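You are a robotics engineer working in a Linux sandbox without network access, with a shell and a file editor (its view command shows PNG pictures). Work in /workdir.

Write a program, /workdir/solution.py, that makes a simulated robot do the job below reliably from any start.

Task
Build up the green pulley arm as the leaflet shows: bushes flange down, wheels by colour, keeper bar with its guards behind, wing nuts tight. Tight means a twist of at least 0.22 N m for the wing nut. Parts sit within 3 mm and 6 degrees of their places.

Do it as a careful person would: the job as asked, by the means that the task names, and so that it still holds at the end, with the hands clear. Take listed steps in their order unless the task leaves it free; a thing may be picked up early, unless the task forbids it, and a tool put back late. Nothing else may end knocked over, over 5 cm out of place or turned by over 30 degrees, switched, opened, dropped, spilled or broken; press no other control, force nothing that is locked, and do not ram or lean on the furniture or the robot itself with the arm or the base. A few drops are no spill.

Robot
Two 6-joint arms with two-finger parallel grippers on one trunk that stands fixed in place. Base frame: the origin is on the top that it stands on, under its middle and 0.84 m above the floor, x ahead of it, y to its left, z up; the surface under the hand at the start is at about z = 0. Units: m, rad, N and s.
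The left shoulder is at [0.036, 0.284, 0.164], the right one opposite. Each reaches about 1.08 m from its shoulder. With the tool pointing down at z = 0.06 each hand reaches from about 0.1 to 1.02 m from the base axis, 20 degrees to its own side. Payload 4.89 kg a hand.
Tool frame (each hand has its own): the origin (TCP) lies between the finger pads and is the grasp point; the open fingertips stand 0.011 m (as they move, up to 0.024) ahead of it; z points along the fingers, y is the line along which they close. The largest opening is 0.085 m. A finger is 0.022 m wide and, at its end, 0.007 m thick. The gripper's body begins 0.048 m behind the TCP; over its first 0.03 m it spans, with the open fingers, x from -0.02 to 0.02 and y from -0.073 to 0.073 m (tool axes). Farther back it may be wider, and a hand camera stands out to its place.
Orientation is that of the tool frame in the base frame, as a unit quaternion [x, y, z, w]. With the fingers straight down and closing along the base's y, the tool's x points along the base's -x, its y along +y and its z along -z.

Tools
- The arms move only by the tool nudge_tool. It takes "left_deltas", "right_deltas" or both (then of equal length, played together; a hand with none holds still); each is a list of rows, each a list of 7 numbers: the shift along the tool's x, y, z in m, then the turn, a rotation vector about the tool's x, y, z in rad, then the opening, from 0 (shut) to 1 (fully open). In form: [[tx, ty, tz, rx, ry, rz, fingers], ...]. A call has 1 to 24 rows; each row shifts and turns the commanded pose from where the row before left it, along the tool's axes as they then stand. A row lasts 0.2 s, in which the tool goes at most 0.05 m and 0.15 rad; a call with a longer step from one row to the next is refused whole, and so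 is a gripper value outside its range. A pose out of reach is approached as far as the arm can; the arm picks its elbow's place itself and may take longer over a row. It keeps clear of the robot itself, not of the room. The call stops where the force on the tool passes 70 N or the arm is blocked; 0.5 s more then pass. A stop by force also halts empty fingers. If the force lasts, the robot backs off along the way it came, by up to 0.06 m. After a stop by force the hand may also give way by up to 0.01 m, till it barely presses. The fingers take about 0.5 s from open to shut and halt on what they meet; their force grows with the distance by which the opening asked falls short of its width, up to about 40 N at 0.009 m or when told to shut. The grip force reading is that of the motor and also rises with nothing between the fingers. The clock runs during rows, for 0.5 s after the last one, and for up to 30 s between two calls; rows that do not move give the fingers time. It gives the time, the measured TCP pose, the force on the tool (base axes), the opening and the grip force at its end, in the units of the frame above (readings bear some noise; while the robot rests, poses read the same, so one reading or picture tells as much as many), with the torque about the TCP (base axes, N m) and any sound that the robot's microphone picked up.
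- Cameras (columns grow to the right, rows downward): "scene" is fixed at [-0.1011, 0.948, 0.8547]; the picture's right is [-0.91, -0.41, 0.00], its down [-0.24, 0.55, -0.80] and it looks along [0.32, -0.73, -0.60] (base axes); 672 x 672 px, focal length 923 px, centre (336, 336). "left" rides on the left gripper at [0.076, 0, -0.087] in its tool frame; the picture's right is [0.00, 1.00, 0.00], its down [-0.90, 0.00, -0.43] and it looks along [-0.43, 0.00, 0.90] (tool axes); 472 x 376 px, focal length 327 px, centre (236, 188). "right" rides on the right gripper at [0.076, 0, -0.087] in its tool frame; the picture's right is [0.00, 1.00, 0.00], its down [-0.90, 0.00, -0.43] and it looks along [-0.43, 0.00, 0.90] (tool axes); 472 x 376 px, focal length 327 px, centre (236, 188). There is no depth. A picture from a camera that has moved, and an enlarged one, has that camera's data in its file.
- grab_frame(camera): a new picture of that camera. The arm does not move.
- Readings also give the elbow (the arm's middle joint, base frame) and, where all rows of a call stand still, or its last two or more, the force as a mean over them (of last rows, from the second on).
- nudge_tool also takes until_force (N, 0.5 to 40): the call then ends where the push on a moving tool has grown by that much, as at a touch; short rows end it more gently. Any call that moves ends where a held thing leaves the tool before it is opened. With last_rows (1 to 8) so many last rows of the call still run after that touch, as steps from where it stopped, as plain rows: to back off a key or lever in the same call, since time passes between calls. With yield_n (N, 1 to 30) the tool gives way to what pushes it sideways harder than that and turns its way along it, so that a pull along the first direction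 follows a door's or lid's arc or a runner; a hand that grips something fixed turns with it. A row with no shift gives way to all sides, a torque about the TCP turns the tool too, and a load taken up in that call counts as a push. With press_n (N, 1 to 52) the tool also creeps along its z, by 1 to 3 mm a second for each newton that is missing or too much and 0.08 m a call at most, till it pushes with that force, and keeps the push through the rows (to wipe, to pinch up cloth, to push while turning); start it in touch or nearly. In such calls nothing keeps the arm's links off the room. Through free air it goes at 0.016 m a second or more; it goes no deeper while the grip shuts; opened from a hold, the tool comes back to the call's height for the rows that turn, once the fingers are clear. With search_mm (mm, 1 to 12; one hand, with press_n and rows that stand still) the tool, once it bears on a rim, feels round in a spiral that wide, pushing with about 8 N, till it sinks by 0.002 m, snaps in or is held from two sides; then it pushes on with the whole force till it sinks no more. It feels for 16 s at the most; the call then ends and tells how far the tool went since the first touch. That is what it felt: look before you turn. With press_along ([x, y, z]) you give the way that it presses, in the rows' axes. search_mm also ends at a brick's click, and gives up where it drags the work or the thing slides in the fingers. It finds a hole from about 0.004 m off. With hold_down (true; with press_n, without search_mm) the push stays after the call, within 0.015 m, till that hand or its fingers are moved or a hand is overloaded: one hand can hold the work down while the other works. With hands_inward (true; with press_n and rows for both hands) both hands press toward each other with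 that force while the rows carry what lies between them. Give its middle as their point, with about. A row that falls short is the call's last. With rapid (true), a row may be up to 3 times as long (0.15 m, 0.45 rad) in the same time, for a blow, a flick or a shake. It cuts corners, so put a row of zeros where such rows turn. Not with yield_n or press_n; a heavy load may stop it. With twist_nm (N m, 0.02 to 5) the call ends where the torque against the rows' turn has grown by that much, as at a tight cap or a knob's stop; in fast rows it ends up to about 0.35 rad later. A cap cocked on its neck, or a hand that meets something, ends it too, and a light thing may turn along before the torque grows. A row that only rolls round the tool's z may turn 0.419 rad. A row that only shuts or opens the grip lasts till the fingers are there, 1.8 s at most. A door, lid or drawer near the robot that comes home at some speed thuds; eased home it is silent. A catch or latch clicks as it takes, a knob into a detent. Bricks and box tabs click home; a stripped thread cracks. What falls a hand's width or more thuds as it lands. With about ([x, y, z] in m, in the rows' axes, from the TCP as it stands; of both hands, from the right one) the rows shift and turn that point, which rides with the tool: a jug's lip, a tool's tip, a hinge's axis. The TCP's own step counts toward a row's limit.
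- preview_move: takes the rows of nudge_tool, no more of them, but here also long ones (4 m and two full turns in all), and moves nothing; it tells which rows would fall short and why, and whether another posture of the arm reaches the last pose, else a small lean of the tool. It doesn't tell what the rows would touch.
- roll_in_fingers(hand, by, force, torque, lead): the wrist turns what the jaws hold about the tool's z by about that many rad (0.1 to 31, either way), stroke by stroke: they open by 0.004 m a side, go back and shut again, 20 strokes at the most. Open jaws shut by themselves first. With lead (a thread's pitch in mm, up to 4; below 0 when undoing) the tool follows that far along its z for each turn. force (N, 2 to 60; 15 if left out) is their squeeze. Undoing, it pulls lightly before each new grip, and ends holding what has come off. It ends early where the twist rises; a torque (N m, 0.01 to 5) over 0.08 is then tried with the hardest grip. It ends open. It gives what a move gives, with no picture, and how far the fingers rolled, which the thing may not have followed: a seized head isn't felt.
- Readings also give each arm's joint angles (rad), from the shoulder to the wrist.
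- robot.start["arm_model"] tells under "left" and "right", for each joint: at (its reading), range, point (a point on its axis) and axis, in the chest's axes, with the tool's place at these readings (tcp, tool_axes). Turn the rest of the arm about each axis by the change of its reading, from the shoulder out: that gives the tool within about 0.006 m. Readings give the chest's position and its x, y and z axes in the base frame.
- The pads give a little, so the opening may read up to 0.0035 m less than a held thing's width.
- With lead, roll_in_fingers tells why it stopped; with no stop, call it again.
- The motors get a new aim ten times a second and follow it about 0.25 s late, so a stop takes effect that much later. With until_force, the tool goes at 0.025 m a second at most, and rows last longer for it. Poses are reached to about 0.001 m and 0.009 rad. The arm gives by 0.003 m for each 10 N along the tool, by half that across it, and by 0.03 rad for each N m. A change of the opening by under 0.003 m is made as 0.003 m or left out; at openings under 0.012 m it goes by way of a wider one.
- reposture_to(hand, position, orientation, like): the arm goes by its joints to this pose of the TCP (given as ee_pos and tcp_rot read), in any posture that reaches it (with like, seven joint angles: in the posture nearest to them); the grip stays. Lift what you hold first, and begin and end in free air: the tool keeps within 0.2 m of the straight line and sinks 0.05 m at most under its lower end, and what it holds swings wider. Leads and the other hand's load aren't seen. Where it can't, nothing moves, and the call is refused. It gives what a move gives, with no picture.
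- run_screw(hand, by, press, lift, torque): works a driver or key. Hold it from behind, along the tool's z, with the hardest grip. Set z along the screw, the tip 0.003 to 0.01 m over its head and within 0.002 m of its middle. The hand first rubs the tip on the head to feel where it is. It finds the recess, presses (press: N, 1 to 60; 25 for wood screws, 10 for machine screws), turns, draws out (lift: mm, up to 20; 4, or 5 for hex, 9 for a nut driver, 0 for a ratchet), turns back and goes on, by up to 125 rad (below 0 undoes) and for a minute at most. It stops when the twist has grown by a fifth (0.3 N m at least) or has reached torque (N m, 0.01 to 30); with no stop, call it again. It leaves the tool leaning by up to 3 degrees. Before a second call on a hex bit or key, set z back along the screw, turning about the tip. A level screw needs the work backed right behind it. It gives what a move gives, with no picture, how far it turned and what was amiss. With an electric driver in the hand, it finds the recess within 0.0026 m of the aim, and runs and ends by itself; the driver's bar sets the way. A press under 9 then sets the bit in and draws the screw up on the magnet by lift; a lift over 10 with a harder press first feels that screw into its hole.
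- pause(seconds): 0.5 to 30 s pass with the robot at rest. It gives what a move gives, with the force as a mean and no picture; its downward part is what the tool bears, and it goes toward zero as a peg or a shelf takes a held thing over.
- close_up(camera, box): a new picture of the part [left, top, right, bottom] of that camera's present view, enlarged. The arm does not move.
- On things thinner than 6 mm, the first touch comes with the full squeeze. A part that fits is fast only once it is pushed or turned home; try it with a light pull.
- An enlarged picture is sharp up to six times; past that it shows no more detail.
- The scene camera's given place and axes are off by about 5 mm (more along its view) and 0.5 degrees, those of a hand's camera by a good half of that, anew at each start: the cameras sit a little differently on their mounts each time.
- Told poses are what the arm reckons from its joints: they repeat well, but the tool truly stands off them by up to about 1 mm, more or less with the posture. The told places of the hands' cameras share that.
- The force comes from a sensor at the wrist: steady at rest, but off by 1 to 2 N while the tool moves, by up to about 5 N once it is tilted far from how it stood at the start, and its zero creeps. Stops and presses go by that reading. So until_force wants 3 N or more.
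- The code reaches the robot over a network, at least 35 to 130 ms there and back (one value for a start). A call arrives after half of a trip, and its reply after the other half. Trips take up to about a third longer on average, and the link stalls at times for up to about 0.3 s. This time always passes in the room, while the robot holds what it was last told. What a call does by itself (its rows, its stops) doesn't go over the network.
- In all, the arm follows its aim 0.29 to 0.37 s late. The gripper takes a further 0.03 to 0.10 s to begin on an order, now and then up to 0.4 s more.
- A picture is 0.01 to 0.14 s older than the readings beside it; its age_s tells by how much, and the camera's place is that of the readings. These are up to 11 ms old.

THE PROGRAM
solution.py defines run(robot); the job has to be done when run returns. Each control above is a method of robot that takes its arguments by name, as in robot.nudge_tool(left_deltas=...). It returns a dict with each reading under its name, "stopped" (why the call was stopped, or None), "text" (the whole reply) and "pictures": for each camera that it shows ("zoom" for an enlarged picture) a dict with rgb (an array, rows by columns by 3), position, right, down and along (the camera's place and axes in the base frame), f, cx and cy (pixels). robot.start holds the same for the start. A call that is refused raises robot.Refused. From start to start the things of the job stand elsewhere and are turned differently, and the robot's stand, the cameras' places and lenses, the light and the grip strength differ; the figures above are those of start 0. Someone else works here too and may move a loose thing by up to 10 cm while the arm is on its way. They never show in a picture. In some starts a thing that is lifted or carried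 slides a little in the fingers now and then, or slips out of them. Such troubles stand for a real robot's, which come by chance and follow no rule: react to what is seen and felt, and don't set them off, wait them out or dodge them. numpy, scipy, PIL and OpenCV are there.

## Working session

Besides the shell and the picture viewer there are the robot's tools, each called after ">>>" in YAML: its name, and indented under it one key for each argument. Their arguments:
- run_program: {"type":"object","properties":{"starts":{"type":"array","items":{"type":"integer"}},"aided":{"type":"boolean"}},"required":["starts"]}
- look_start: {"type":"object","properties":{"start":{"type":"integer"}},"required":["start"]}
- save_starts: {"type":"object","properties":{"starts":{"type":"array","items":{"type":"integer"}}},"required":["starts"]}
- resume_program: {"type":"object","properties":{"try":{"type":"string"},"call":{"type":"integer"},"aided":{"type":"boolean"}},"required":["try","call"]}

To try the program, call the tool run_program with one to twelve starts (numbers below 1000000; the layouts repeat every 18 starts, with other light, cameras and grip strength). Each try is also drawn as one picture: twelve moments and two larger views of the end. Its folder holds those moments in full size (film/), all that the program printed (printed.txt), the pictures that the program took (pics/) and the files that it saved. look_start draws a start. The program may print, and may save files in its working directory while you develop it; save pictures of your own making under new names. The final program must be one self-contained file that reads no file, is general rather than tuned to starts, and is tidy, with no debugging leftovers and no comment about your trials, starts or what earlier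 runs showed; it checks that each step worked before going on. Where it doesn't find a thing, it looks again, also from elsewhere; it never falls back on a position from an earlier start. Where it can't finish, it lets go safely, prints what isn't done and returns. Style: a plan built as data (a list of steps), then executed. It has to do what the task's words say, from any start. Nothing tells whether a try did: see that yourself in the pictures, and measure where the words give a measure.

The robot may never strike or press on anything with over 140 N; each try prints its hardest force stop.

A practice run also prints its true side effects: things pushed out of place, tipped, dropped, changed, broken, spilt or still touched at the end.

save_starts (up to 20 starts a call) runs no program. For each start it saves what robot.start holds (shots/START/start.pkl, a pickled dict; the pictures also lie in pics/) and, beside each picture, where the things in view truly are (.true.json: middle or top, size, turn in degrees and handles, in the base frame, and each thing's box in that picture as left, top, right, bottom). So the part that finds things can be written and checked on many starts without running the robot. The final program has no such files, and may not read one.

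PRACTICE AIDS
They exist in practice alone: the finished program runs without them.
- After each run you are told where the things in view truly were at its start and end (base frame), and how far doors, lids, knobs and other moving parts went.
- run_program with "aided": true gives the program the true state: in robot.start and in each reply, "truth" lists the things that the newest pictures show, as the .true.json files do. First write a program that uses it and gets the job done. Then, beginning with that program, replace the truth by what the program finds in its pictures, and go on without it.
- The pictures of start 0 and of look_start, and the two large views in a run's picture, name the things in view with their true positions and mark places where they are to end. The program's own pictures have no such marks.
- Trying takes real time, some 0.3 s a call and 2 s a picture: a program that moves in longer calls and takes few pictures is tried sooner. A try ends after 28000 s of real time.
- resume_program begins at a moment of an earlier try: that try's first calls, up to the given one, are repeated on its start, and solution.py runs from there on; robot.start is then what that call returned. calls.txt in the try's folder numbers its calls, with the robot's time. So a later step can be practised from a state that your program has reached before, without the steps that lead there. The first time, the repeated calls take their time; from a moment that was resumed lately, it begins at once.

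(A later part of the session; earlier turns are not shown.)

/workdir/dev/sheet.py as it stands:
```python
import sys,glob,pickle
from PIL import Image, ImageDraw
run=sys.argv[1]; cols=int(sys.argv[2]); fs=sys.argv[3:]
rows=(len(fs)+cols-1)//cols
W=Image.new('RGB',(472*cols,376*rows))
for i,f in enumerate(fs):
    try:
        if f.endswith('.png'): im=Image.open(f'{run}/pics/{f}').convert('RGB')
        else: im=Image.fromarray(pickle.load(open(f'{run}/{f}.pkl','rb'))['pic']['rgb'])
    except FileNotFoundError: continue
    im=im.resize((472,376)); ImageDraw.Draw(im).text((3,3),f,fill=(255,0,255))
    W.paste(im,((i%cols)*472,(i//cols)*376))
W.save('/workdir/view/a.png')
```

View /workdir/view/a.png

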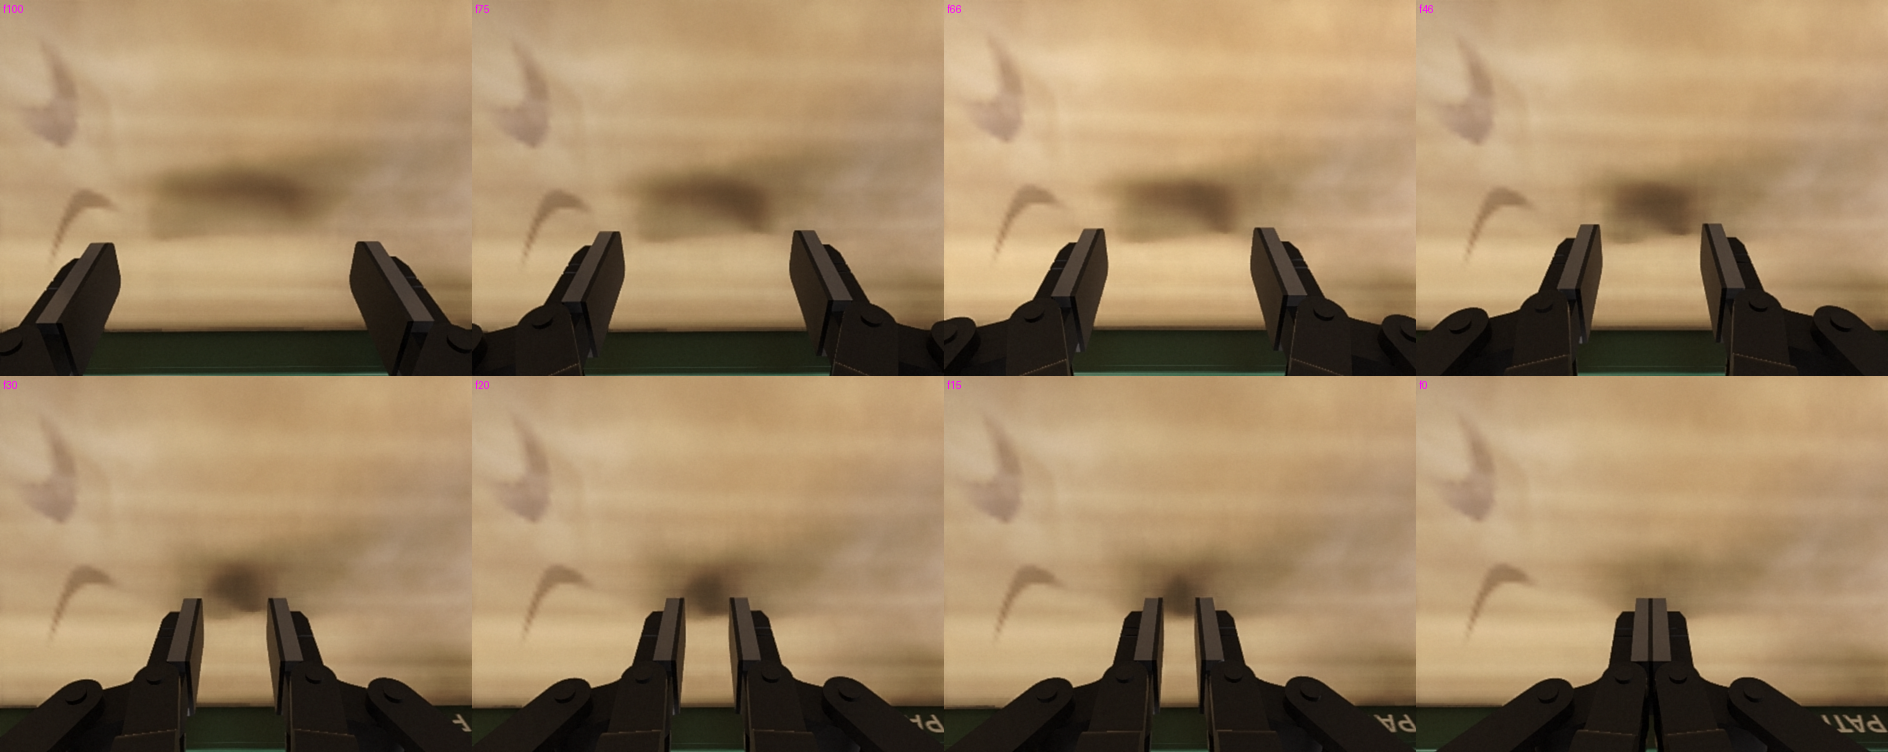

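```bash
cd /workdir && cat > dev/base.py <<'EOF'
import math, pickle, time
import numpy as np
import cv2
from scipy.spatial.transform import Rotation as Rot

DOWN = np.diag([-1.0, 1.0, -1.0])

def rz(a): return Rot.from_rotvec([0, 0, a]).as_matrix()
def ry(a): return Rot.from_rotvec([0, a, 0]).as_matrix()
def rx(a): return Rot.from_rotvec([a, 0, 0]).as_matrix()
def tip(w): return float(np.interp(w, [0, .012, .017, .025, .039, .056, .064, .085], [.0241, .0245, .0244, .024, .0227, .0198, .0179, .0113]))

class Dev:
    def __init__(s, robot):
        s.r = robot; s.last = robot.start; s.n = 0
        s.grip = {h: min(1.0, robot.start[h + '_width'] / 0.085) for h in ('left', 'right')}
        s.cmd = {h: s.pose(h) for h in ('left', 'right')}
    def pose(s, h):
        return np.array(s.last[h + '_ee_pos'], float), Rot.from_quat(s.last[h + '_tcp_rot']).as_matrix()
    def call(s, name, **kw):
        out = getattr(s.r, name)(**kw)
        if 'left_ee_pos' in out: s.last = out
        return out
    def rows(s, h, p1, R1, grip=None, step=0.045, turn=0.14):
        p0, R0 = s.cmd[h]
        if grip is not None: s.grip[h] = grip
        rv = Rot.from_matrix(R0.T @ R1).as_rotvec()
        p1 = np.array(p1, float)
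        n = max(1, math.ceil(max(np.linalg.norm(p1 - p0) / step, np.linalg.norm(rv) / turn)))
        R = R0; rows = []
        for i in range(n):
            rows.append([float(v) for v in (*(R.T @ (p1 - p0) / n), *(rv / n), s.grip[h])])
            R = R @ Rot.from_rotvec(rv / n).as_matrix()
        return rows
    def show(s, tag, h):
        o = s.last; p, R = s.pose(h)
        print(tag, 't', o['time_s'], 'p', np.round(p * 1000, 1), 'e', np.round((p - s.cmd[h][0]) * 1000, 1), np.round(Rot.from_matrix(s.cmd[h][1].T @ R).as_rotvec(), 3), 'F', o[h + '_contact_force'], 'T', o[h + '_torque'], 'w', o[h + '_width'], o[h + '_grip_force'], 'j6', o[h + '_joint angles'][6], (o['stopped'] or '')[:70], [l for l in o['text'].split('\n') if 'sound' in l or 'heard' in l] or '')
    def go(s, h, p1, R1=None, grip=None, step=0.045, turn=0.14, settle=1, tag='go', **kw):
        p0, R0 = s.cmd[h]
        if R1 is None: R1 = R0
        p1 = np.array(p1, float)
        rows = s.rows(h, p1, R1, grip, step, turn) + [[0, 0, 0, 0, 0, 0, s.grip[h]]] * settle
        for i in range(0, len(rows), 24):
            out = s.call('nudge_tool', **{h + '_deltas': rows[i:i + 24]}, **kw)
            if out['stopped']: break
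        p, R = s.pose(h)
        if out['stopped']:
            t = np.clip((p - p0) @ (p1 - p0) / max(1e-12, (p1 - p0) @ (p1 - p0)), 0, 1)
            s.cmd[h] = (p0 + t * (p1 - p0), R0 @ Rot.from_rotvec(t * Rot.from_matrix(R0.T @ R1).as_rotvec()).as_matrix())
        else:
            s.cmd[h] = (p1, R1)
        s.show(tag, h)
        if not out['stopped'] and settle and np.linalg.norm(out[h + '_contact_force']) < 3:
            s.cmd[h] = (p1 + 0.25 * (p - p1), R1 @ Rot.from_rotvec(0.25 * Rot.from_matrix(R1.T @ R).as_rotvec()).as_matrix())
        return out
    def jaw(s, h, g, n=3):
        s.grip[h] = g
        o = s.call('nudge_tool', **{h + '_deltas': [[0, 0, 0, 0, 0, 0, g]] * n}); s.show('jaw', h); return o
    def save(s, name, out, cam):
        pic = out['pictures'][cam]
        pickle.dump({'pic': pic, 'truth': out.get('truth'), 'read': {k: v for k, v in s.last.items() if k not in ('pictures', 'truth', 'arm_model')}}, open(f'{name}.pkl', 'wb'))
        s.truth = out.get('truth')
        return pic
    def grab(s, name, h):
        return s.save(name, s.r.grab_frame(camera=h), h)
    def zoom(s, name, h, box):
        return s.save(name, s.r.close_up(camera=h, box=[int(v) for v in box]), 'zoom')

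def project(pic, P):
    d = np.asarray(P, float) - pic['position']
    z = d @ pic['along']
    return np.stack([pic['cx'] + pic['f'] * (d @ pic['right']) / z, pic['cy'] + pic['f'] * (d @ pic['down']) / z], -1)
CAM_P = np.array([0.076, 0, -0.087])
CAM_A = np.array([-0.43, 0, 0.903])
def look_pose(target, dist, pitch=0.0, yaw=0.0):
    R = rz(yaw) @ ry(pitch) @ DOWN
    return np.array(target) - R @ (CAM_P + CAM_A * dist), R
def zoom_at(d, name, h, P, size):
    pic = d.grab(name + '_w', h)
    c = project(pic, P); z = (np.array(P) - pic['position']) @ pic['along']
    w = max(79, size * pic['f'] / z); hh = w * 376 / 472
    return d.zoom(name, h, [c[0] - w / 2, c[1] - hh / 2, c[0] + w / 2, c[1] + hh / 2])
EOF
cat > dev/e4.py <<'EOF'
def run(robot):
    d = Dev(robot); h = 'left'
    d.go('right', [0.42, -0.40, 0.40], DOWN)
    d.go(h, [0.36, 0.20, 0.25], DOWN)
    studs = [np.array([0.232, 0.1425 - 0.08 * i]) for i in range(4)]
    bushes = [(0.348, 0.29), (0.348, 0.24), (0.433, 0.14), (0.433, 0.085)]
    offs = [(0, 0), (0.001, 0), (0, 0.0015), (0.002, 0)]
    box = [176, 180, 296, 276]
    for i, (b, s) in enumerate(zip(bushes, studs)):
        d.go(h, [*b, 0.08], DOWN, grip=0.35)
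        if i == 0: d.zoom('b_pre', h, [156, 120, 316, 248])
        d.go(h, [*b, 0.0105 + tip(.0137)], DOWN, step=0.02)
        d.jaw(h, 0.0)
        d.go(h, [*b, 0.11], DOWN, step=0.03)
        d.go(h, [*(s + offs[i]), 0.11], DOWN)
        d.go(h, [*(s + offs[i]), 0.066 + 0.031], DOWN)
        d.zoom(f'b{i}', h, box)
        o = d.go(h, [*(s + offs[i]), 0.020 + 0.031], DOWN, step=0.004, until_force=8, tag='insert')
        d.zoom(f'bi{i}', h, box)
        d.jaw(h, 0.35)
        d.go(h, [*s, 0.11], DOWN)
    wheels = [(0.43, -0.091), (0.43, 0.283), (0.43, -0.173), (0.43, 0.201)]
    box = [100, 130, 372, 346]
    for i, (b, s) in enumerate(zip(wheels, studs)):
        d.go(h, [*b, 0.11], DOWN, grip=0.8)
        d.go(h, [*b, 0.006 + tip(.056)], DOWN, step=0.02)
        d.jaw(h, 0.0)
        d.go(h, [*b, 0.11], DOWN, step=0.03)
        d.go(h, [*(s + offs[i]), 0.11], DOWN)
        d.go(h, [*(s + offs[i]), 0.051 + 0.022], DOWN, step=0.01)
        d.zoom(f'w{i}', h, box)
        o = d.go(h, [*(s + offs[i]), 0.023 + 0.022], DOWN, step=0.004, until_force=8, tag='insert')
        d.jaw(h, 0.8)
        d.go(h, [*s, 0.11], DOWN)
    R = rz(-np.pi / 2) @ DOWN
    d.go(h, [0.345, 0.055, 0.11], R, grip=0.55)
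    d.grab('k_pre', h)
    d.go(h, [0.345, 0.055, 0.021 + tip(.026)], R, step=0.02)
    d.jaw(h, 0.0)
    d.go(h, [0.345, 0.055, 0.12], R, step=0.03)
    d.go(h, [0.232, 0.0225, 0.12], R)
    d.go(h, [0.232, 0.0225, 0.065 + 0.022], R, step=0.01)
    d.grab('k_over', h)
    d.go(h, [0.232, 0.0225, 0.042 + 0.022], R, step=0.004, until_force=8, tag='insert')
    d.grab('k_in', h)
    d.jaw(h, 0.55)
    d.go(h, [0.232, 0.0225, 0.15], DOWN)
    d.grab('k_done', h)
EOF
cat dev/base.py dev/e4.py > solution.py
```

```text
(no output)
```

>>> run_program:
  starts: [1]
  aided: true

```text
start 1: the program ran to its end; ended at 148 s after 100 calls; force stops 0; side effects: none; picture: runs/005_start1/film.png
truly, at the start (base frame, m): green pulley arm middle [0.232, 0.055, 0.043], turned -90.0 degrees; brass bush middle [0.348, 0.29, 0.015], turned -90.0 degrees; red pulley wheel middle [0.43, -0.091, 0.012], turned -90.0 degrees; brass bush middle [0.348, 0.24, 0.015], turned -90.0 degrees; yellow pulley wheel middle [0.43, 0.283, 0.012], turned -90.0 degrees; brass bush middle [0.433, 0.14, 0.015], turned -90.0 degrees; white pulley wheel middle [0.43, -0.173, 0.012], turned -90.0 degrees; brass bush middle [0.433, 0.085, 0.015], turned -90.0 degrees; blue pulley wheel middle [0.43, 0.201, 0.012], turned -90.0 degrees; black keeper bar middle [0.356, 0.055, 0.018], turned -90.0 degrees; wing nut middle [0.433, 0.025, 0.015], turned 180.0 degrees; wing nut middle [0.433, -0.033, 0.015], turned 180.0 degrees; wing nut middle [0.334, -0.136, 0.013], turned 148.0 degrees; wing nut middle [0.348, -0.181, 0.015], turned 180.0 degrees; lid middle [0.573, -0.306, 0.18], turned 92.0 degrees; spray bottle trigger middle [0.65, 0.233, 0.225], turned to -0.0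 degrees (shut 0.0, open 20.0)
truly, at the end (base frame, m): green pulley arm middle [0.232, 0.056, 0.043], turned -90.0 degrees; red pulley wheel middle [0.231, 0.142, 0.047], turned -90.0 degrees; yellow pulley wheel middle [0.233, 0.063, 0.046], turned -90.0 degrees; white pulley wheel middle [0.232, -0.016, 0.048], turned -90.0 degrees; brass bush middle [0.279, -0.079, 0.009], turned 114.0 degrees; blue pulley wheel middle [0.234, -0.097, 0.032], turned -90.0 degrees; black keeper bar middle [0.243, 0.022, 0.052], turned -90.0 degrees; wing nut middle [0.433, 0.025, 0.015], turned -180.0 degrees; wing nut middle [0.433, -0.033, 0.015], turned -180.0 degrees; wing nut middle [0.332, -0.135, 0.012], turned 148.0 degrees; wing nut middle [0.348, -0.181, 0.015], turned -180.0 degrees; long beige tray middle [0.388, 0.055, 0.011], turned -90.0 degrees; bag sealer arm middle [0.48, -0.408, 0.159], turned to -0.0 degrees (shut 0.0, open 24.0); lid middle [0.573, -0.306, 0.18], turned 92.0 degrees; hand wash bottle middle [0.573, -0.306, 0.094], turned 92.0 degrees; bag sealer middle [0.415, -0.435, 0.05], turned -90.0 degrees
truly, parts that move: spray bottle trigger turns from 0 (shut) to 20 (open) degrees: -0 at the start, -0 to -0 on the way, -0 at the end; bag sealer arm turns from 0 (shut) to 24 (open) degrees: -0 at the start, -0 to -0 on the way, -0 at the end
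5 0.  0.9] [0.002 0.002 0.002] F [0.1, -0.8, -0.1] T [0.11, -0.01, -0.01] w 0.0675 0.0 j6 0.215  
go t 116.7 p [431.  201.2  26.3] e [1.  0.2 0.5] [0. 0. 0.] F [1.1, 0.1, 1.2] T [-0.03, 0.15, 0.02] w 0.0675 0.0 j6 0.215  
jaw t 118.2 p [430.9 201.3  26.5] e [0.6 0.3 0.6] [0. 0. 0.] F [1.1, -0.1, 1.2] T [-0.01, 0.14, 0.01] w 0.056 40.6 j6 0.215  
go t 119.7 p [429.5 201.5 110.8] e [-0.5  0.5  0.8] [0. 0. 0.] F [0.7, -0.8, -1.0] T [0.12, 0.08, -0.03] w 0.056 41.6 j6 0.216  
go t 122.2 p [234.3 -97.4 109.1] e [ 0.3  0.1 -0.9] [0.002 0.002 0.   ] F [0.6, -0.4, 0.2] T [0.08, 0.07, 0.0] w 0.056 40.4 j6 0.997  
go t 123.9 p [234.2 -97.3  72.8] e [ 0.2  0.2 -0.2] [0.002 0.    0.   ] F [0.2, -0.4, 0.2] T [0.05, 0.03, 0.0] w 0.056 40.9 j6 0.997  
insert t 126.4 p [234.4 -97.6  46.3] e [ 0.4 -0.1  1.3] [0.002 0.    0.   ] F [0.3, -0.2, 4.1] T [0.06, 0.03, 0.0] w 0.056 41.3 j6 0.997  
jaw t 127.9 p [234.5 -97.7  44.3] e [ 0.5 -0.2 -0.7] [-0.006 -0.006  0.002] F [0.3, 0.0, 1.5] T [-0.01, 0.03, 0.0] w 0.0675 0.1 j6 1.0  
go t 129.3 p [232.  -97.  109.7] e [ 0.   0.5 -0.3] [-0.006 -0.006  0.   ] F [0.0, -1.1, -0.9] T [0.15, -0.01, -0.02] w 0.0675 0.0 j6 1.004  
go t 132.6 p [345.1  55.8 110.6] e [0.1 0.8 0.6] [-0.003 -0.003 -0.003] F [-0.3, -1.2, 1.1] T [0.17, -0.06, -0.01] w 0.0469 0.0 j6 -0.956  
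go t 134.4 p [345.4  55.6  45. ] e [0.4 0.6 0.1] [-0.004 -0.004 -0.003] F [0.2, -0.5, 1.1] T [0.07, 0.02, 0.01] w 0.0469 0.1 j6 -0.955  
jaw t 136.0 p [345.4  55.6  45.2] e [0.3 0.4 0.3] [-0.    -0.003 -0.002] F [-0.4, -0.1, 1.0] T [-0.02, -0.06, 0.0] w 0.0259 40.0 j6 -0.955  
go t 137.5 p [345.3  54.9 119.8] e [ 0.3 -0.1 -0.2] [-0.001 -0.001 -0.003] F [-0.1, -0.4, 0.3] T [0.05, -0.01, -0.01] w 0.0259 40.7 j6 -0.955  
go t 139.0 p [232.1  22.3 119.7] e [ 0.1 -0.2 -0.3] [-0.001 -0.004 -0.003] F [0.4, 0.0, 0.1] T [0.03, 0.06, -0.01] w 0.0259 40.3 j6 -0.719  
go t 140.7 p [232.1  22.1  87.2] e [ 0.1 -0.4  0.2] [0.    0.    0.006] F [0.3, -1.2, -0.4] T [0.16, 0.05, 0.01] w 0.0259 40.5 j6 -0.728  
insert t 142.3 p [232.2  22.4  79.3] e [ 0.2 -0.  -0. ] [0.    0.    0.005] F [-0.2, -0.2, 1.8] T [0.12, -0.06, 0.0] w 0.0259 40.2 j6 -0.728 stopped in row 4 (left hand): the force on the tool changed by as much 
jaw t 144.0 p [232.2  22.4  79.3] e [ 0.2 -0.  -0. ] [0.    0.    0.005] F [-0.1, -0.4, 0.8] T [0.06, -0.03, 0.01] w 0.0469 0.1 j6 -0.728  
go t 147.3 p [232.1  22.5 150.7] e [0.1 0.  0.7] [-0.002  0.     0.004] F [-0.2, -0.2, -0.1] T [0.03, -0.03, -0.02] w 0.0473 0.1 j6 0.846
```

```bash
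cd /workdir && grep -E "insert|jaw" runs/005_start1/printed.txt | cut -c1-200; python3 dev/sheet.py runs/005_start1 4 b_pre b0 bi0 b3 bi3 w0 w3 k_pre k_over k_in k_done; tail -2 runs/005_start1/calls.txt
```

```text
jaw t 9.3 p [348.1 290.2  35.1] e [0.1 0.2 0.1] [ 0.    -0.001  0.   ] F [0.4, -0.5, 1.0] T [0.06, 0.04, 0.01] w 0.0136 40.8 j6 -0.016  
insert t 17.4 p [232.7 142.8  54.7] e [ 0.7  0.3 -0. ] [-0.002  0.002  0.   ] F [0.2, -0.6, 1.7] T [0.11, 0.06, 0.0] w 0.0136 40.6 j6 0.592 stopped in row 13 (left hand): the force on the tool changed
jaw t 19.0 p [232.7 142.8  54.7] e [ 0.7  0.3 -0. ] [-0.002  0.002  0.   ] F [0.3, -0.5, 0.9] T [0.08, 0.03, 0.01] w 0.029 0.1 j6 0.592  
jaw t 25.1 p [348.  239.9  35.2] e [ 0.  -0.1  0.2] [-0.001  0.001  0.   ] F [0.4, -0.4, 1.3] T [0.04, 0.08, 0.01] w 0.0136 40.7 j6 0.154  
insert t 31.1 p [233.3  62.3  92.2] e [ 0.2 -0.2 -0. ] [ 0.003 -0.003 -0.   ] F [0.4, -0.4, 0.1] T [0.06, 0.05, -0.01] w 0.0136 40.8 j6 0.775 stopped in row 3 (left hand): the force on the tool change
jaw t 32.8 p [233.3  62.3  92. ] e [ 0.2 -0.2 -0.2] [ 0.003 -0.003 -0.   ] F [0.5, -0.3, 0.3] T [0.04, 0.07, -0.01] w 0.029 0.1 j6 0.775  
jaw t 38.9 p [433.1 140.4  34.8] e [ 0.   0.3 -0.1] [-0.001 -0.001 -0.   ] F [0.3, -0.3, 1.1] T [0.06, 0.06, 0.02] w 0.0136 41.1 j6 0.353  
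insert t 47.1 p [232.3 -16.5  54.4] e [ 0.3 -0.5  3.4] [ 0.002 -0.002  0.   ] F [-0.7, 1.2, 8.5] T [0.04, 0.02, 0.0] w 0.0136 40.9 j6 0.906  
jaw t 49.2 p [232.2 -16.5  54.4] e [ 0.2 -0.5  3.4] [-0.002 -0.002  0.   ] F [0.4, -0.4, 1.0] T [0.07, 0.06, 0.0] w 0.029 0.0 j6 0.906  
jaw t 55.7 p [432.9  85.3  35. ] e [0.  0.2 0.1] [ 0.    -0.001 -0.   ] F [0.7, 0.0, 2.0] T [-0.03, 0.1, 0.01] w 0.0136 40.8 j6 0.461  
insert t 62.1 p [234.7 -97.6  92.1] e [ 0.7 -0.1 -0. ] [ 0.    -0.002  0.   ] F [0.3, -0.5, 2.4] T [0.03, 0.01, 0.02] w 0.0136 40.3 j6 0.998 stopped in row 3 (left hand): the force on the tool changed
jaw t 63.8 p [234.7 -97.6  92. ] e [ 0.7 -0.1 -0.1] [-0.002 -0.002  0.   ] F [0.3, -0.6, 1.5] T [0.08, 0.03, 0.01] w 0.029 0.1 j6 0.998  
jaw t 70.3 p [430.5 -91.   26.2] e [ 0.4 -0.   0.4] [-0.     0.001  0.002] F [0.1, -0.9, 3.1] T [0.1, -0.04, 0.02] w 0.056 40.8 j6 0.728  
insert t 77.7 p [231.9 142.   61.3] e [-0.1 -0.4 -0. ] [0.    0.002 0.   ] F [-0.5, -0.1, 1.4] T [0.05, -0.08, 0.01] w 0.056 41.0 j6 0.593 stopped in row 5 (left hand): the force on the tool changed b
jaw t 79.2 p [231.9 142.   61.3] e [-0.1 -0.4 -0. ] [0.    0.002 0.   ] F [-0.4, 0.0, 0.9] T [0.01, -0.06, 0.01] w 0.0675 0.0 j6 0.593  
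jaw t 86.1 p [429.9 283.   26.3] e [-0.1  0.   0.4] [0.    0.001 0.   ] F [0.8, -0.7, 1.2] T [0.1, 0.09, 0.02] w 0.056 40.8 j6 0.009  
insert t 93.6 p [232.8  62.6  62.3] e [-0.3  0.1  0. ] [ 0.003 -0.003  0.   ] F [0.0, -0.5, 0.2] T [0.06, -0.02, 0.01] w 0.056 40.2 j6 0.775 stopped in row 6 (left hand): the force on the tool changed
jaw t 95.1 p [232.8  62.5  62.4] e [-0.3  0.   0.1] [ 0.003 -0.003  0.   ] F [-0.2, -0.4, 0.9] T [0.04, -0.04, 0.0] w 0.0675 0.0 j6 0.775  
jaw t 102.3 p [ 430.5 -173.2   26.3] e [ 0.4 -0.2  0.4] [0.    0.001 0.   ] F [-0.1, -0.3, 0.3] T [0.05, -0.01, 0.01] w 0.056 41.0 j6 0.819  
insert t 109.5 p [232.6 -16.2  63.2] e [ 0.6 -0.2 -0. ] [ 0.002 -0.     0.   ] F [1.1, -2.4, -0.4] T [0.1, 0.05, 0.0] w 0.056 40.4 j6 0.902 stopped in row 5 (left hand): the force on the tool changed 
jaw t 111.0 p [231.7 -15.6  64. ] e [-0.3  0.4  0.8] [ 0.002 -0.     0.   ] F [0.9, -0.4, 0.5] T [0.05, 0.11, -0.01] w 0.0675 0.0 j6 0.904  
jaw t 118.2 p [430.9 201.3  26.5] e [0.6 0.3 0.6] [0. 0. 0.] F [1.1, -0.1, 1.2] T [-0.01, 0.14, 0.01] w 0.056 40.6 j6 0.215  
insert t 126.4 p [234.4 -97.6  46.3] e [ 0.4 -0.1  1.3] [0.002 0.    0.   ] F [0.3, -0.2, 4.1] T [0.06, 0.03, 0.0] w 0.056 41.3 j6 0.997  
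jaw t 127.9 p [234.5 -97.7  44.3] e [ 0.5 -0.2 -0.7] [-0.006 -0.006  0.002] F [0.3, 0.0, 1.5] T [-0.01, 0.03, 0.0] w 0.0675 0.1 j6 1.0  
jaw t 136.0 p [345.4  55.6  45.2] e [0.3 0.4 0.3] [-0.    -0.003 -0.002] F [-0.4, -0.1, 1.0] T [-0.02, -0.06, 0.0] w 0.0259 40.0 j6 -0.955  
insert t 142.3 p [232.2  22.4  79.3] e [ 0.2 -0.  -0. ] [0.    0.    0.005] F [-0.2, -0.2, 1.8] T [0.12, -0.06, 0.0] w 0.0259 40.2 j6 -0.728 stopped in row 4 (left hand): the force on the tool changed
jaw t 144.0 p [232.2  22.4  79.3] e [ 0.2 -0.  -0. ] [0.    0.    0.005] F [-0.1, -0.4, 0.8] T [0.06, -0.03, 0.01] w 0.0469 0.1 j6 -0.728  
99 147.3 s nudge_tool
100 147.5 s grab_frame
```

View /workdir/view/a.png

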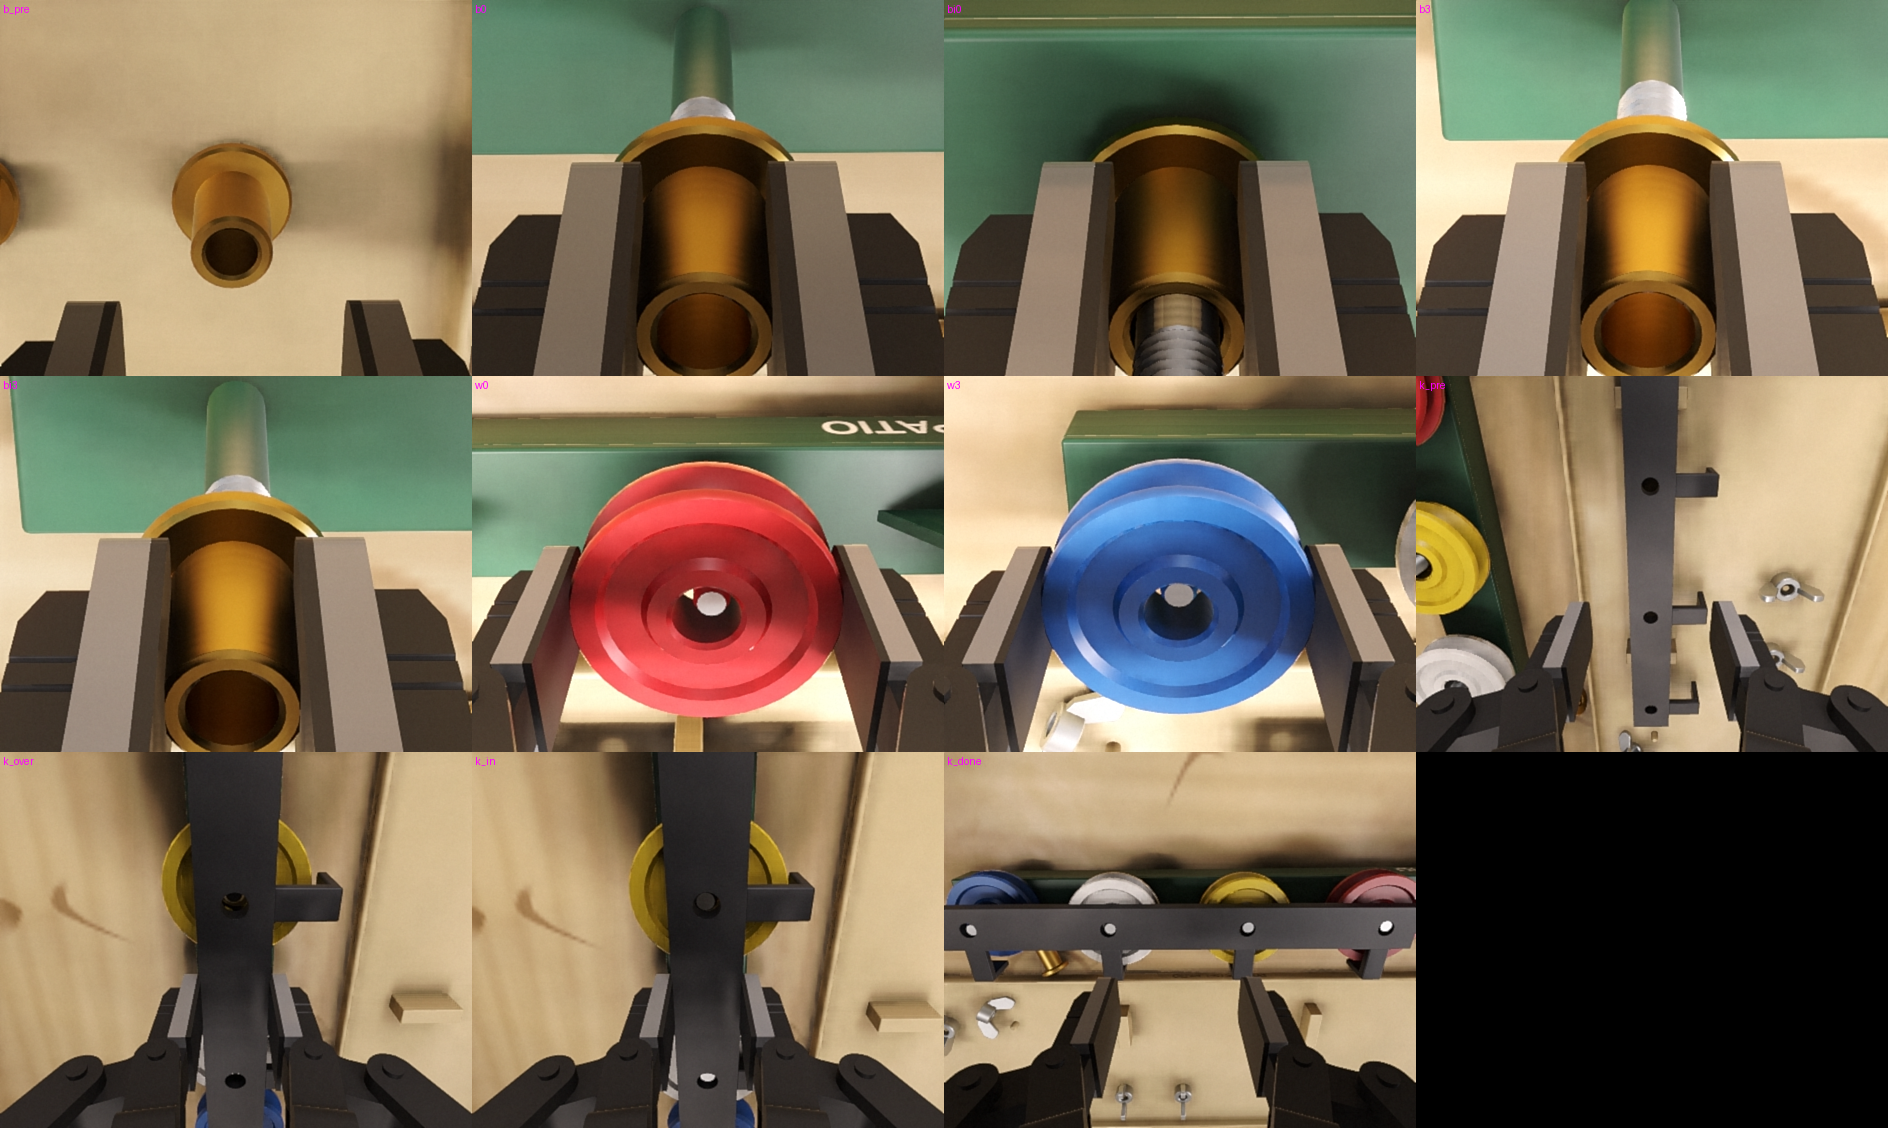

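```bash
cd /workdir && cat > dev/e5.py <<'EOF'
def run(robot):
    d = Dev(robot); h = 'left'
    d.go('right', [0.42, -0.40, 0.40], DOWN)
    d.go(h, [0.36, 0.20, 0.25], DOWN)
    studs = [np.array([0.232, 0.1425 - 0.08 * i]) for i in range(4)]
    bushes = [(0.348, 0.29), (0.348, 0.24), (0.433, 0.14), (0.433, 0.085)]
    def press(n, rows=4, **kw):
        o = d.call('nudge_tool', left_deltas=[[0, 0, 0, 0, 0, 0, d.grip[h]]] * rows, press_n=n, **kw)
        d.show(f'press {n}', h); print('   ', o['text'].split('chest axes')[1].split('\n')[1:])
        d.cmd[h] = (np.array([*d.cmd[h][0][:2], d.pose(h)[0][2]]), d.cmd[h][1])
    for i, (b, s) in enumerate(zip(bushes, studs)):
        d.go(h, [*b, 0.08], DOWN, grip=0.35)
        d.go(h, [*b, 0.0105 + tip(.0137)], DOWN, step=0.02)
        d.jaw(h, 0.0)
        d.go(h, [*b, 0.11], DOWN, step=0.03)
        d.go(h, [*s, 0.11], DOWN)
        d.go(h, [*s, 0.066 + 0.031], DOWN)
        o = d.go(h, [*s, 0.020 + 0.031], DOWN, step=0.004, until_force=8, tag='insert')
        press(15)
        d.jaw(h, 0.35)
        d.go(h, [*s, 0.11], DOWN)
    wheels = [(0.43, -0.091), (0.43, 0.283), (0.43, -0.173), (0.43, 0.201)]
    for i, (b, s) in enumerate(zip(wheels, studs)):
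        d.go(h, [*b, 0.11], DOWN, grip=0.8)
        d.go(h, [*b, 0.006 + tip(.056)], DOWN, step=0.02)
        d.jaw(h, 0.0)
        d.go(h, [*b, 0.11], DOWN, step=0.03)
        d.go(h, [*s, 0.11], DOWN)
        d.go(h, [*s, 0.051 + 0.022], DOWN, step=0.01)
        o = d.go(h, [*s, 0.023 + 0.022], DOWN, step=0.002, until_force=5, tag='insert')
        if i % 2 == 0:
            for n in (5, 10, 15, 20, 30): press(n, 6)
        else:
            for k in range(8):
                d.go(h, d.cmd[h][0] - [0, 0, 0.002], tag='insert step')
                if d.last['left_contact_force'][2] > 30: break
        d.jaw(h, 0.8)
        d.go(h, [*s, 0.11], DOWN)
    R = rz(-np.pi / 2) @ DOWN
    d.go(h, [0.345, 0.055, 0.11], R, grip=0.55)
    d.go(h, [0.345, 0.055, 0.021 + tip(.026)], R, step=0.02)
    d.jaw(h, 0.0)
    d.go(h, [0.345, 0.055, 0.12], R, step=0.03)
    d.go(h, [0.232, 0.0225, 0.12], R)
    d.go(h, [0.232, 0.0225, 0.065 + 0.022], R, step=0.01)
    d.go(h, [0.232, 0.0225, 0.042 + 0.022], R, step=0.004, until_force=8, tag='insert')
    press(15)
    d.jaw(h, 0.55)
    d.go(h, [0.232, 0.0225, 0.15], DOWN)
    d.grab('k_done', h)
    print([(t['name'], t['centre'], t['yaw'], t['tilt']) for t in d.truth if 'yaw' in t])
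EOF
cat dev/base.py dev/e5.py > solution.py
```

```text
(no output)
```

>>> run_program:
  starts: [1]
  aided: true

```text
start 1: the program ran to its end; ended at 201 s after 115 calls; force stops 0; side effects: none; picture: runs/006_start1/film.png
truly, at the start (base frame, m): green pulley arm middle [0.232, 0.055, 0.043], turned -90.0 degrees; brass bush middle [0.348, 0.29, 0.015], turned -90.0 degrees; red pulley wheel middle [0.43, -0.091, 0.012], turned -90.0 degrees; brass bush middle [0.348, 0.24, 0.015], turned -90.0 degrees; yellow pulley wheel middle [0.43, 0.283, 0.012], turned -90.0 degrees; brass bush middle [0.433, 0.14, 0.015], turned -90.0 degrees; white pulley wheel middle [0.43, -0.173, 0.012], turned -90.0 degrees; brass bush middle [0.433, 0.085, 0.015], turned -90.0 degrees; blue pulley wheel middle [0.43, 0.201, 0.012], turned -90.0 degrees; black keeper bar middle [0.356, 0.055, 0.018], turned -90.0 degrees; wing nut middle [0.433, 0.025, 0.015], turned 180.0 degrees; wing nut middle [0.433, -0.033, 0.015], turned 180.0 degrees; wing nut middle [0.334, -0.136, 0.013], turned 148.0 degrees; wing nut middle [0.348, -0.181, 0.015], turned 180.0 degrees; lid middle [0.573, -0.306, 0.18], turned 92.0 degrees; spray bottle trigger middle [0.65, 0.233, 0.225], turned to -0.0 degrees (shut 0.0, open 20.0)
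truly, at the end (base frame, m): green pulley arm middle [0.232, 0.055, 0.043], turned -90.0 degrees; red pulley wheel middle [0.232, 0.142, 0.035], turned -90.0 degrees; yellow pulley wheel middle [0.233, 0.062, 0.039], turned -90.0 degrees; white pulley wheel middle [0.232, -0.018, 0.038], turned -91.0 degrees; blue pulley wheel middle [0.232, -0.098, 0.035], turned -91.0 degrees; black keeper bar middle [0.243, 0.022, 0.044], turned -90.0 degrees; wing nut middle [0.433, 0.025, 0.015], turned 180.0 degrees; wing nut middle [0.433, -0.033, 0.015], turned 180.0 degrees; wing nut middle [0.337, -0.138, 0.012], turned 147.0 degrees; wing nut middle [0.348, -0.181, 0.015], turned 180.0 degrees; long beige tray middle [0.388, 0.055, 0.011], turned -90.0 degrees; bag sealer arm middle [0.48, -0.408, 0.159], turned to -0.0 degrees (shut 0.0, open 24.0); lid middle [0.573, -0.306, 0.18], turned 92.0 degrees; hand wash bottle middle [0.573, -0.306, 0.094], turned 92.0 degrees; bag sealer middle [0.415, -0.435, 0.05], turned -90.0 degrees; lid middle [0.727, -0.318, 0.17], turned 84.0 degrees
truly, parts that move: spray bottle trigger turns from 0 (shut) to 20 (open) degrees: -0 at the start, -0 to -0 on the way, -0 at the end; bag sealer arm turns from 0 (shut) to 24 (open) degrees: -0 at the start, -0 to -0 on the way, -0 at the end
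6 13.1] [0. 0. 0.] F [0.1, -0.5, 0.5] T [0.07, 0.01, 0.0] w 0.0683 0.0 j6 1.002  
go t 181.0 p [232.  -98.  110.3] e [ 0.  -0.5  0.3] [0. 0. 0.] F [-0.1, -0.8, 0.3] T [0.13, -0.02, -0.02] w 0.0683 0.0 j6 1.002  
go t 184.3 p [345.   54.8 109.8] e [ 0.  -0.2 -0.2] [-0.001 -0.001 -0.003] F [-0.1, -1.2, 1.2] T [0.17, -0.05, -0.02] w 0.0465 0.1 j6 -0.953  
go t 186.1 p [344.6  55.2  44.7] e [-0.4  0.2 -0.2] [-0.001 -0.001 -0.003] F [0.6, -0.9, 0.5] T [0.13, 0.07, -0.01] w 0.0465 0.0 j6 -0.953  
jaw t 187.6 p [344.5  55.2  44.7] e [-0.4  0.1 -0.2] [-0.001 -0.001 -0.002] F [0.5, -1.0, 0.3] T [0.07, 0.07, 0.0] w 0.0259 40.5 j6 -0.953  
go t 189.1 p [344.3  54.9 120.3] e [-0.7 -0.1  0.3] [-0.001 -0.001 -0.003] F [0.2, -1.1, -0.8] T [0.17, 0.02, -0.01] w 0.0259 40.1 j6 -0.953  
go t 190.6 p [231.7  22.4 119.9] e [-0.3 -0.1 -0.1] [ 0.    -0.003 -0.003] F [0.2, -0.9, 0.3] T [0.15, 0.03, 0.01] w 0.0259 40.8 j6 -0.719  
go t 192.3 p [231.4  22.5  87.2] e [-0.6  0.   0.2] [0.001 0.001 0.006] F [-0.7, -0.5, 0.5] T [0.08, -0.11, -0.01] w 0.0259 40.2 j6 -0.728  
insert t 194.3 p [232.   22.   70.5] e [ 0.  -0.5  0. ] [-0.     0.003  0.005] F [-0.3, -0.3, 0.7] T [0.08, -0.09, -0.01] w 0.0259 41.4 j6 -0.728 stopped in row 6 (left hand): the force on the tool changed by as much 
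press 15 t 195.8 p [232.   22.   70.3] e [ 0.  -0.5 -0.2] [-0.002  0.001  0.005] F [-1.4, 1.5, 14.8] T [0.08, -0.05, 0.04] w 0.0259 40.9 j6 -0.726  
    []
jaw t 197.7 p [231.9  22.1  70.4] e [-0.1 -0.4  0.1] [ 0.003 -0.     0.005] F [-0.5, -0.2, 0.4] T [0.03, -0.1, -0.01] w 0.0469 0.1 j6 -0.728  
go t 201.1 p [232.   22.1 143.8] e [ 0.  -0.4 -6.2] [0.    0.004 0.002] F [0.0, -0.9, 0.5] T [0.14, -0.03, -0.03] w 0.0469 0.0 j6 0.845  
[('green pulley arm', [0.232, 0.055, 0.043], -90.0, 0), ('brass bush', [0.232, 0.142, 0.035], -90.0, 0), ('red pulley wheel', [0.232, 0.142, 0.035], -90.0, 0), ('brass bush', [0.233, 0.062, 0.035], -90.0, 0), ('yellow pulley wheel', [0.233, 0.062, 0.039], -90.0, 0), ('brass bush', [0.232, -0.017, 0.035], -90.0, 0), ('white pulley wheel', [0.232, -0.018, 0.038], -91.0, 0), ('brass bush', [0.232, -0.098, 0.035], -90.0, 0), ('blue pulley wheel', [0.232, -0.098, 0.035], -91.0, 0), ('black keeper bar', [0.243, 0.022, 0.044], -90.0, 0), ('wing nut', [0.433, 0.025, 0.015], 180.0, 0), ('wing nut', [0.433, -0.033, 0.015], 180.0, 0), ('wing nut', [0.337, -0.138, 0.012], 147.0, 90), ('wing nut', [0.348, -0.181, 0.015], 180.0, 0), ('long beige tray', [0.388, 0.055, 0.011], -90.0, 0)]
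```

```bash
cd /workdir && grep -vE "^go|^jaw|^    \[\]" runs/006_start1/printed.txt | cut -c1-220; tail -2 runs/006_start1/calls.txt
```

```text
insert t 16.9 p [232.  142.6  55. ] e [ 0.   0.1 -0. ] [-0.    -0.002  0.   ] F [0.3, -1.0, 1.1] T [0.13, 0.05, 0.0] w 0.0136 41.1 j6 0.592 stopped in row 13 (left hand): the force on the tool changed by as muc 
press 15 t 18.4 p [232.1 142.5  55. ] e [ 0.1 -0.  -0. ] [-0.    -0.002  0.   ] F [-2.1, 1.4, 13.2] T [0.16, 0.2, 0.02] w 0.0136 40.9 j6 0.593  
insert t 34.4 p [231.8  62.6  53. ] e [-0.2  0.1 -0. ] [0. 0. 0.] F [0.5, -0.5, 1.5] T [0.04, 0.05, 0.01] w 0.0136 40.7 j6 0.777 stopped in row 13 (left hand): the force on the tool changed by as muc 
press 15 t 35.9 p [231.9  62.6  53. ] e [-0.1  0.1 -0. ] [0. 0. 0.] F [-1.2, 1.6, 12.5] T [0.13, 0.06, 0.01] w 0.0136 41.0 j6 0.777  
insert t 52.2 p [232.  -17.8  52.5] e [ 0.  -0.3  1.5] [0. 0. 0.] F [-0.6, 1.4, 6.5] T [0.0, 0.09, 0.02] w 0.0136 40.4 j6 0.908  
press 15 t 53.8 p [232.  -17.8  52.5] e [ 0.  -0.3  1.5] [0. 0. 0.] F [-1.7, 2.7, 13.4] T [0.0, 0.14, 0.01] w 0.0136 40.9 j6 0.908  
insert t 70.5 p [232.3 -97.7  52.7] e [ 0.3 -0.2 -0. ] [0. 0. 0.] F [0.3, -0.2, 1.3] T [0.03, 0.04, 0.02] w 0.0136 40.3 j6 1.002 stopped in row 13 (left hand): the force on the tool changed by as muc 
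press 15 t 72.1 p [232.3 -97.8  52.6] e [ 0.3 -0.3 -0.1] [0.    0.    0.002] F [-2.2, 3.1, 13.5] T [0.11, 0.06, -0.01] w 0.0136 40.8 j6 1.0  
insert t 88.7 p [232.  142.2  60.8] e [ 0.1 -0.3  0. ] [-0.  0. -0.] F [1.0, -0.1, 0.3] T [0.02, 0.08, 0.01] w 0.056 41.1 j6 0.593 stopped in row 9 (left hand): the force on the tool changed by as much 
press 5 t 90.6 p [232.1 142.   60.5] e [ 0.2 -0.5 -0.3] [ 0.    -0.002  0.002] F [0.2, 0.2, 4.3] T [0.06, 0.15, 0.0] w 0.056 41.2 j6 0.593  
press 10 t 92.5 p [232.2 141.8  60.4] e [ 0.3 -0.7 -0.1] [ 0.    -0.002  0.002] F [-1.2, 0.8, 9.8] T [0.09, 0.1, 0.01] w 0.056 40.4 j6 0.593  
press 15 t 94.5 p [232.3 141.9  59.8] e [ 0.4 -0.6 -0.6] [ 0.002 -0.004  0.002] F [-1.3, 0.5, 15.1] T [0.09, 0.13, 0.02] w 0.056 41.3 j6 0.593  
press 20 t 96.4 p [232.5 141.8  57.3] e [ 0.6 -0.7 -2.5] [ 0.002 -0.004  0.002] F [-2.3, 1.0, 18.0] T [0.09, 0.07, 0.01] w 0.056 41.3 j6 0.593  
press 30 t 98.3 p [232.6 141.8  47.5] e [ 0.7 -0.7 -9.8] [ 0.002 -0.004  0.002] F [-2.0, 1.1, 20.0] T [0.03, 0.06, 0.01] w 0.056 40.9 j6 0.593  
insert t 115.0 p [232.6  62.   61.1] e [ 0.5 -0.5 -0. ] [0.    0.    0.002] F [0.0, 0.5, 0.1] T [-0.06, -0.01, 0.01] w 0.056 40.7 j6 0.777 stopped in row 8 (left hand): the force on the tool changed by as much 
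insert step t 116.1 p [232.8  61.9  61.1] e [ 0.7 -0.6  2. ] [0.    0.    0.002] F [-1.1, 1.7, 6.3] T [-0.04, 0.01, 0.01] w 0.056 40.8 j6 0.777  
insert step t 117.2 p [232.8  61.9  60.9] e [ 0.7 -0.6  3.8] [0.    0.    0.002] F [-1.8, 1.9, 8.7] T [0.02, 0.02, 0.01] w 0.056 40.4 j6 0.777  
insert step t 118.3 p [232.8  62.   59.4] e [ 0.7 -0.5  4.3] [-0.    -0.002  0.002] F [-2.3, 2.3, 11.1] T [0.03, 0.0, 0.01] w 0.056 41.0 j6 0.777  
insert step t 119.5 p [232.9  61.9  57.9] e [ 0.8 -0.6  4.8] [-0.    -0.002  0.002] F [-2.8, 2.8, 13.1] T [0.05, 0.04, 0.01] w 0.056 40.5 j6 0.777  
insert step t 120.6 p [232.8  61.9  57.4] e [ 0.7 -0.6  6.3] [-0.    -0.002  0.002] F [-3.6, 3.8, 16.9] T [0.06, 0.03, 0.01] w 0.056 40.5 j6 0.777  
insert step t 121.7 p [232.6  61.8  54.8] e [ 0.5 -0.7  5.7] [-0.    -0.002  0.002] F [-3.0, 3.0, 17.8] T [0.14, 0.08, 0.01] w 0.056 40.5 j6 0.777  
insert step t 122.8 p [232.8  62.   52.9] e [ 0.7 -0.5  5.8] [-0.    -0.002  0.002] F [-3.1, 2.4, 16.7] T [0.17, 0.03, 0.0] w 0.056 40.6 j6 0.777  
insert step t 124.0 p [232.8  61.8  51.2] e [ 0.7 -0.7  6.1] [-0.    -0.002  0.002] F [-3.1, 3.1, 17.2] T [0.09, 0.05, 0.0] w 0.056 41.0 j6 0.777  
insert t 140.5 p [232.7 -18.4  63.7] e [ 0.6 -0.8 -0. ] [ 0.002 -0.     0.002] F [0.1, 0.0, 0.2] T [0.01, -0.03, -0.01] w 0.056 41.0 j6 0.904 stopped in row 7 (left hand): the force on the tool changed by as much 
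press 5 t 142.4 p [232.6 -18.2  63.7] e [ 0.5 -0.6 -0. ] [ 0.002 -0.     0.002] F [-0.3, 0.1, 4.4] T [0.03, -0.05, 0.0] w 0.056 40.7 j6 0.904  
press 10 t 144.4 p [232.6 -18.3  63.7] e [ 0.5 -0.7  0. ] [ 0.002 -0.     0.002] F [-1.2, 1.3, 9.5] T [0.06, -0.01, 0.0] w 0.056 40.8 j6 0.904  
press 15 t 146.3 p [233.  -18.3  62.3] e [ 0.9 -0.7 -1.4] [ 0.004 -0.002  0.002] F [-0.1, 1.0, 13.9] T [0.03, -0.05, 0.0] w 0.056 40.8 j6 0.904  
press 20 t 148.2 p [233.1 -18.4  62. ] e [ 1.  -0.8 -0.3] [ 0.004 -0.002  0.002] F [-1.0, 1.8, 18.5] T [0.06, -0.04, 0.0] w 0.056 41.1 j6 0.904  
press 30 t 150.2 p [232.9 -18.2  52.2] e [ 0.8 -0.6 -9.8] [ 0.004 -0.002  0.002] F [-1.0, 2.1, 20.0] T [0.04, -0.03, 0.02] w 0.056 41.0 j6 0.904  
insert t 168.6 p [231.8 -98.1  46.9] e [-0.2 -0.6 -0. ] [0. 0. 0.] F [-0.1, -0.4, 1.1] T [0.1, -0.02, 0.0] w 0.056 36.9 j6 1.002 stopped in row 14 (left hand): the force on the tool changed by as muc 
insert step t 169.7 p [231.8 -98.1  46.8] e [-0.2 -0.6  1.9] [0. 0. 0.] F [-1.3, 0.9, 5.9] T [0.11, -0.07, 0.01] w 0.056 37.1 j6 1.002  
insert step t 170.9 p [231.8 -98.1  46.8] e [-0.2 -0.6  3.9] [0. 0. 0.] F [-1.8, 2.3, 11.3] T [0.2, 0.01, -0.01] w 0.056 37.3 j6 1.002  
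insert step t 172.0 p [231.9 -98.1  46.8] e [-0.1 -0.6  5.9] [0. 0. 0.] F [-2.8, 3.8, 16.0] T [0.09, -0.03, -0.01] w 0.056 37.7 j6 1.002  
insert step t 173.1 p [231.9 -98.2  46.8] e [-0.1 -0.7  7.9] [0. 0. 0.] F [-3.3, 5.1, 21.0] T [0.17, 0.0, 0.01] w 0.056 37.8 j6 1.002  
insert step t 174.2 p [231.9 -98.1  46.1] e [-0.1 -0.6  9.2] [ 0.    -0.002  0.   ] F [-3.4, 6.0, 24.2] T [0.23, 0.03, 0.03] w 0.056 37.6 j6 1.004  
insert step t 175.3 p [232.2 -98.1  44. ] e [ 0.2 -0.6  9.1] [ 0.    -0.002  0.   ] F [-2.6, 6.2, 24.2] T [0.2, 0.08, 0.02] w 0.056 37.3 j6 1.004  
insert step t 176.5 p [232.2 -98.1  43.9] e [ 0.2 -0.6 11. ] [ 0.    -0.002  0.   ] F [-2.0, 4.6, 28.1] T [0.25, 0.06, 0.04] w 0.056 36.8 j6 1.004  
insert step t 177.6 p [232.2 -98.1  43.9] e [ 0.2 -0.6 13. ] [-0.002 -0.002  0.   ] F [-2.8, 6.4, 33.8] T [0.28, 0.13, 0.01] w 0.056 36.9 j6 1.004  
insert t 194.3 p [232.   22.   70.5] e [ 0.  -0.5  0. ] [-0.     0.003  0.005] F [-0.3, -0.3, 0.7] T [0.08, -0.09, -0.01] w 0.0259 41.4 j6 -0.728 stopped in row 6 (left hand): the force on the tool changed by as much 
press 15 t 195.8 p [232.   22.   70.3] e [ 0.  -0.5 -0.2] [-0.002  0.001  0.005] F [-1.4, 1.5, 14.8] T [0.08, -0.05, 0.04] w 0.0259 40.9 j6 -0.726  
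[('green pulley arm', [0.232, 0.055, 0.043], -90.0, 0), ('brass bush', [0.232, 0.142, 0.035], -90.0, 0), ('red pulley wheel', [0.232, 0.142, 0.035], -90.0, 0), ('brass bush', [0.233, 0.062, 0.035], -90.0, 0), ('yellow pu
114 201.1 s nudge_tool
115 201.2 s grab_frame
```

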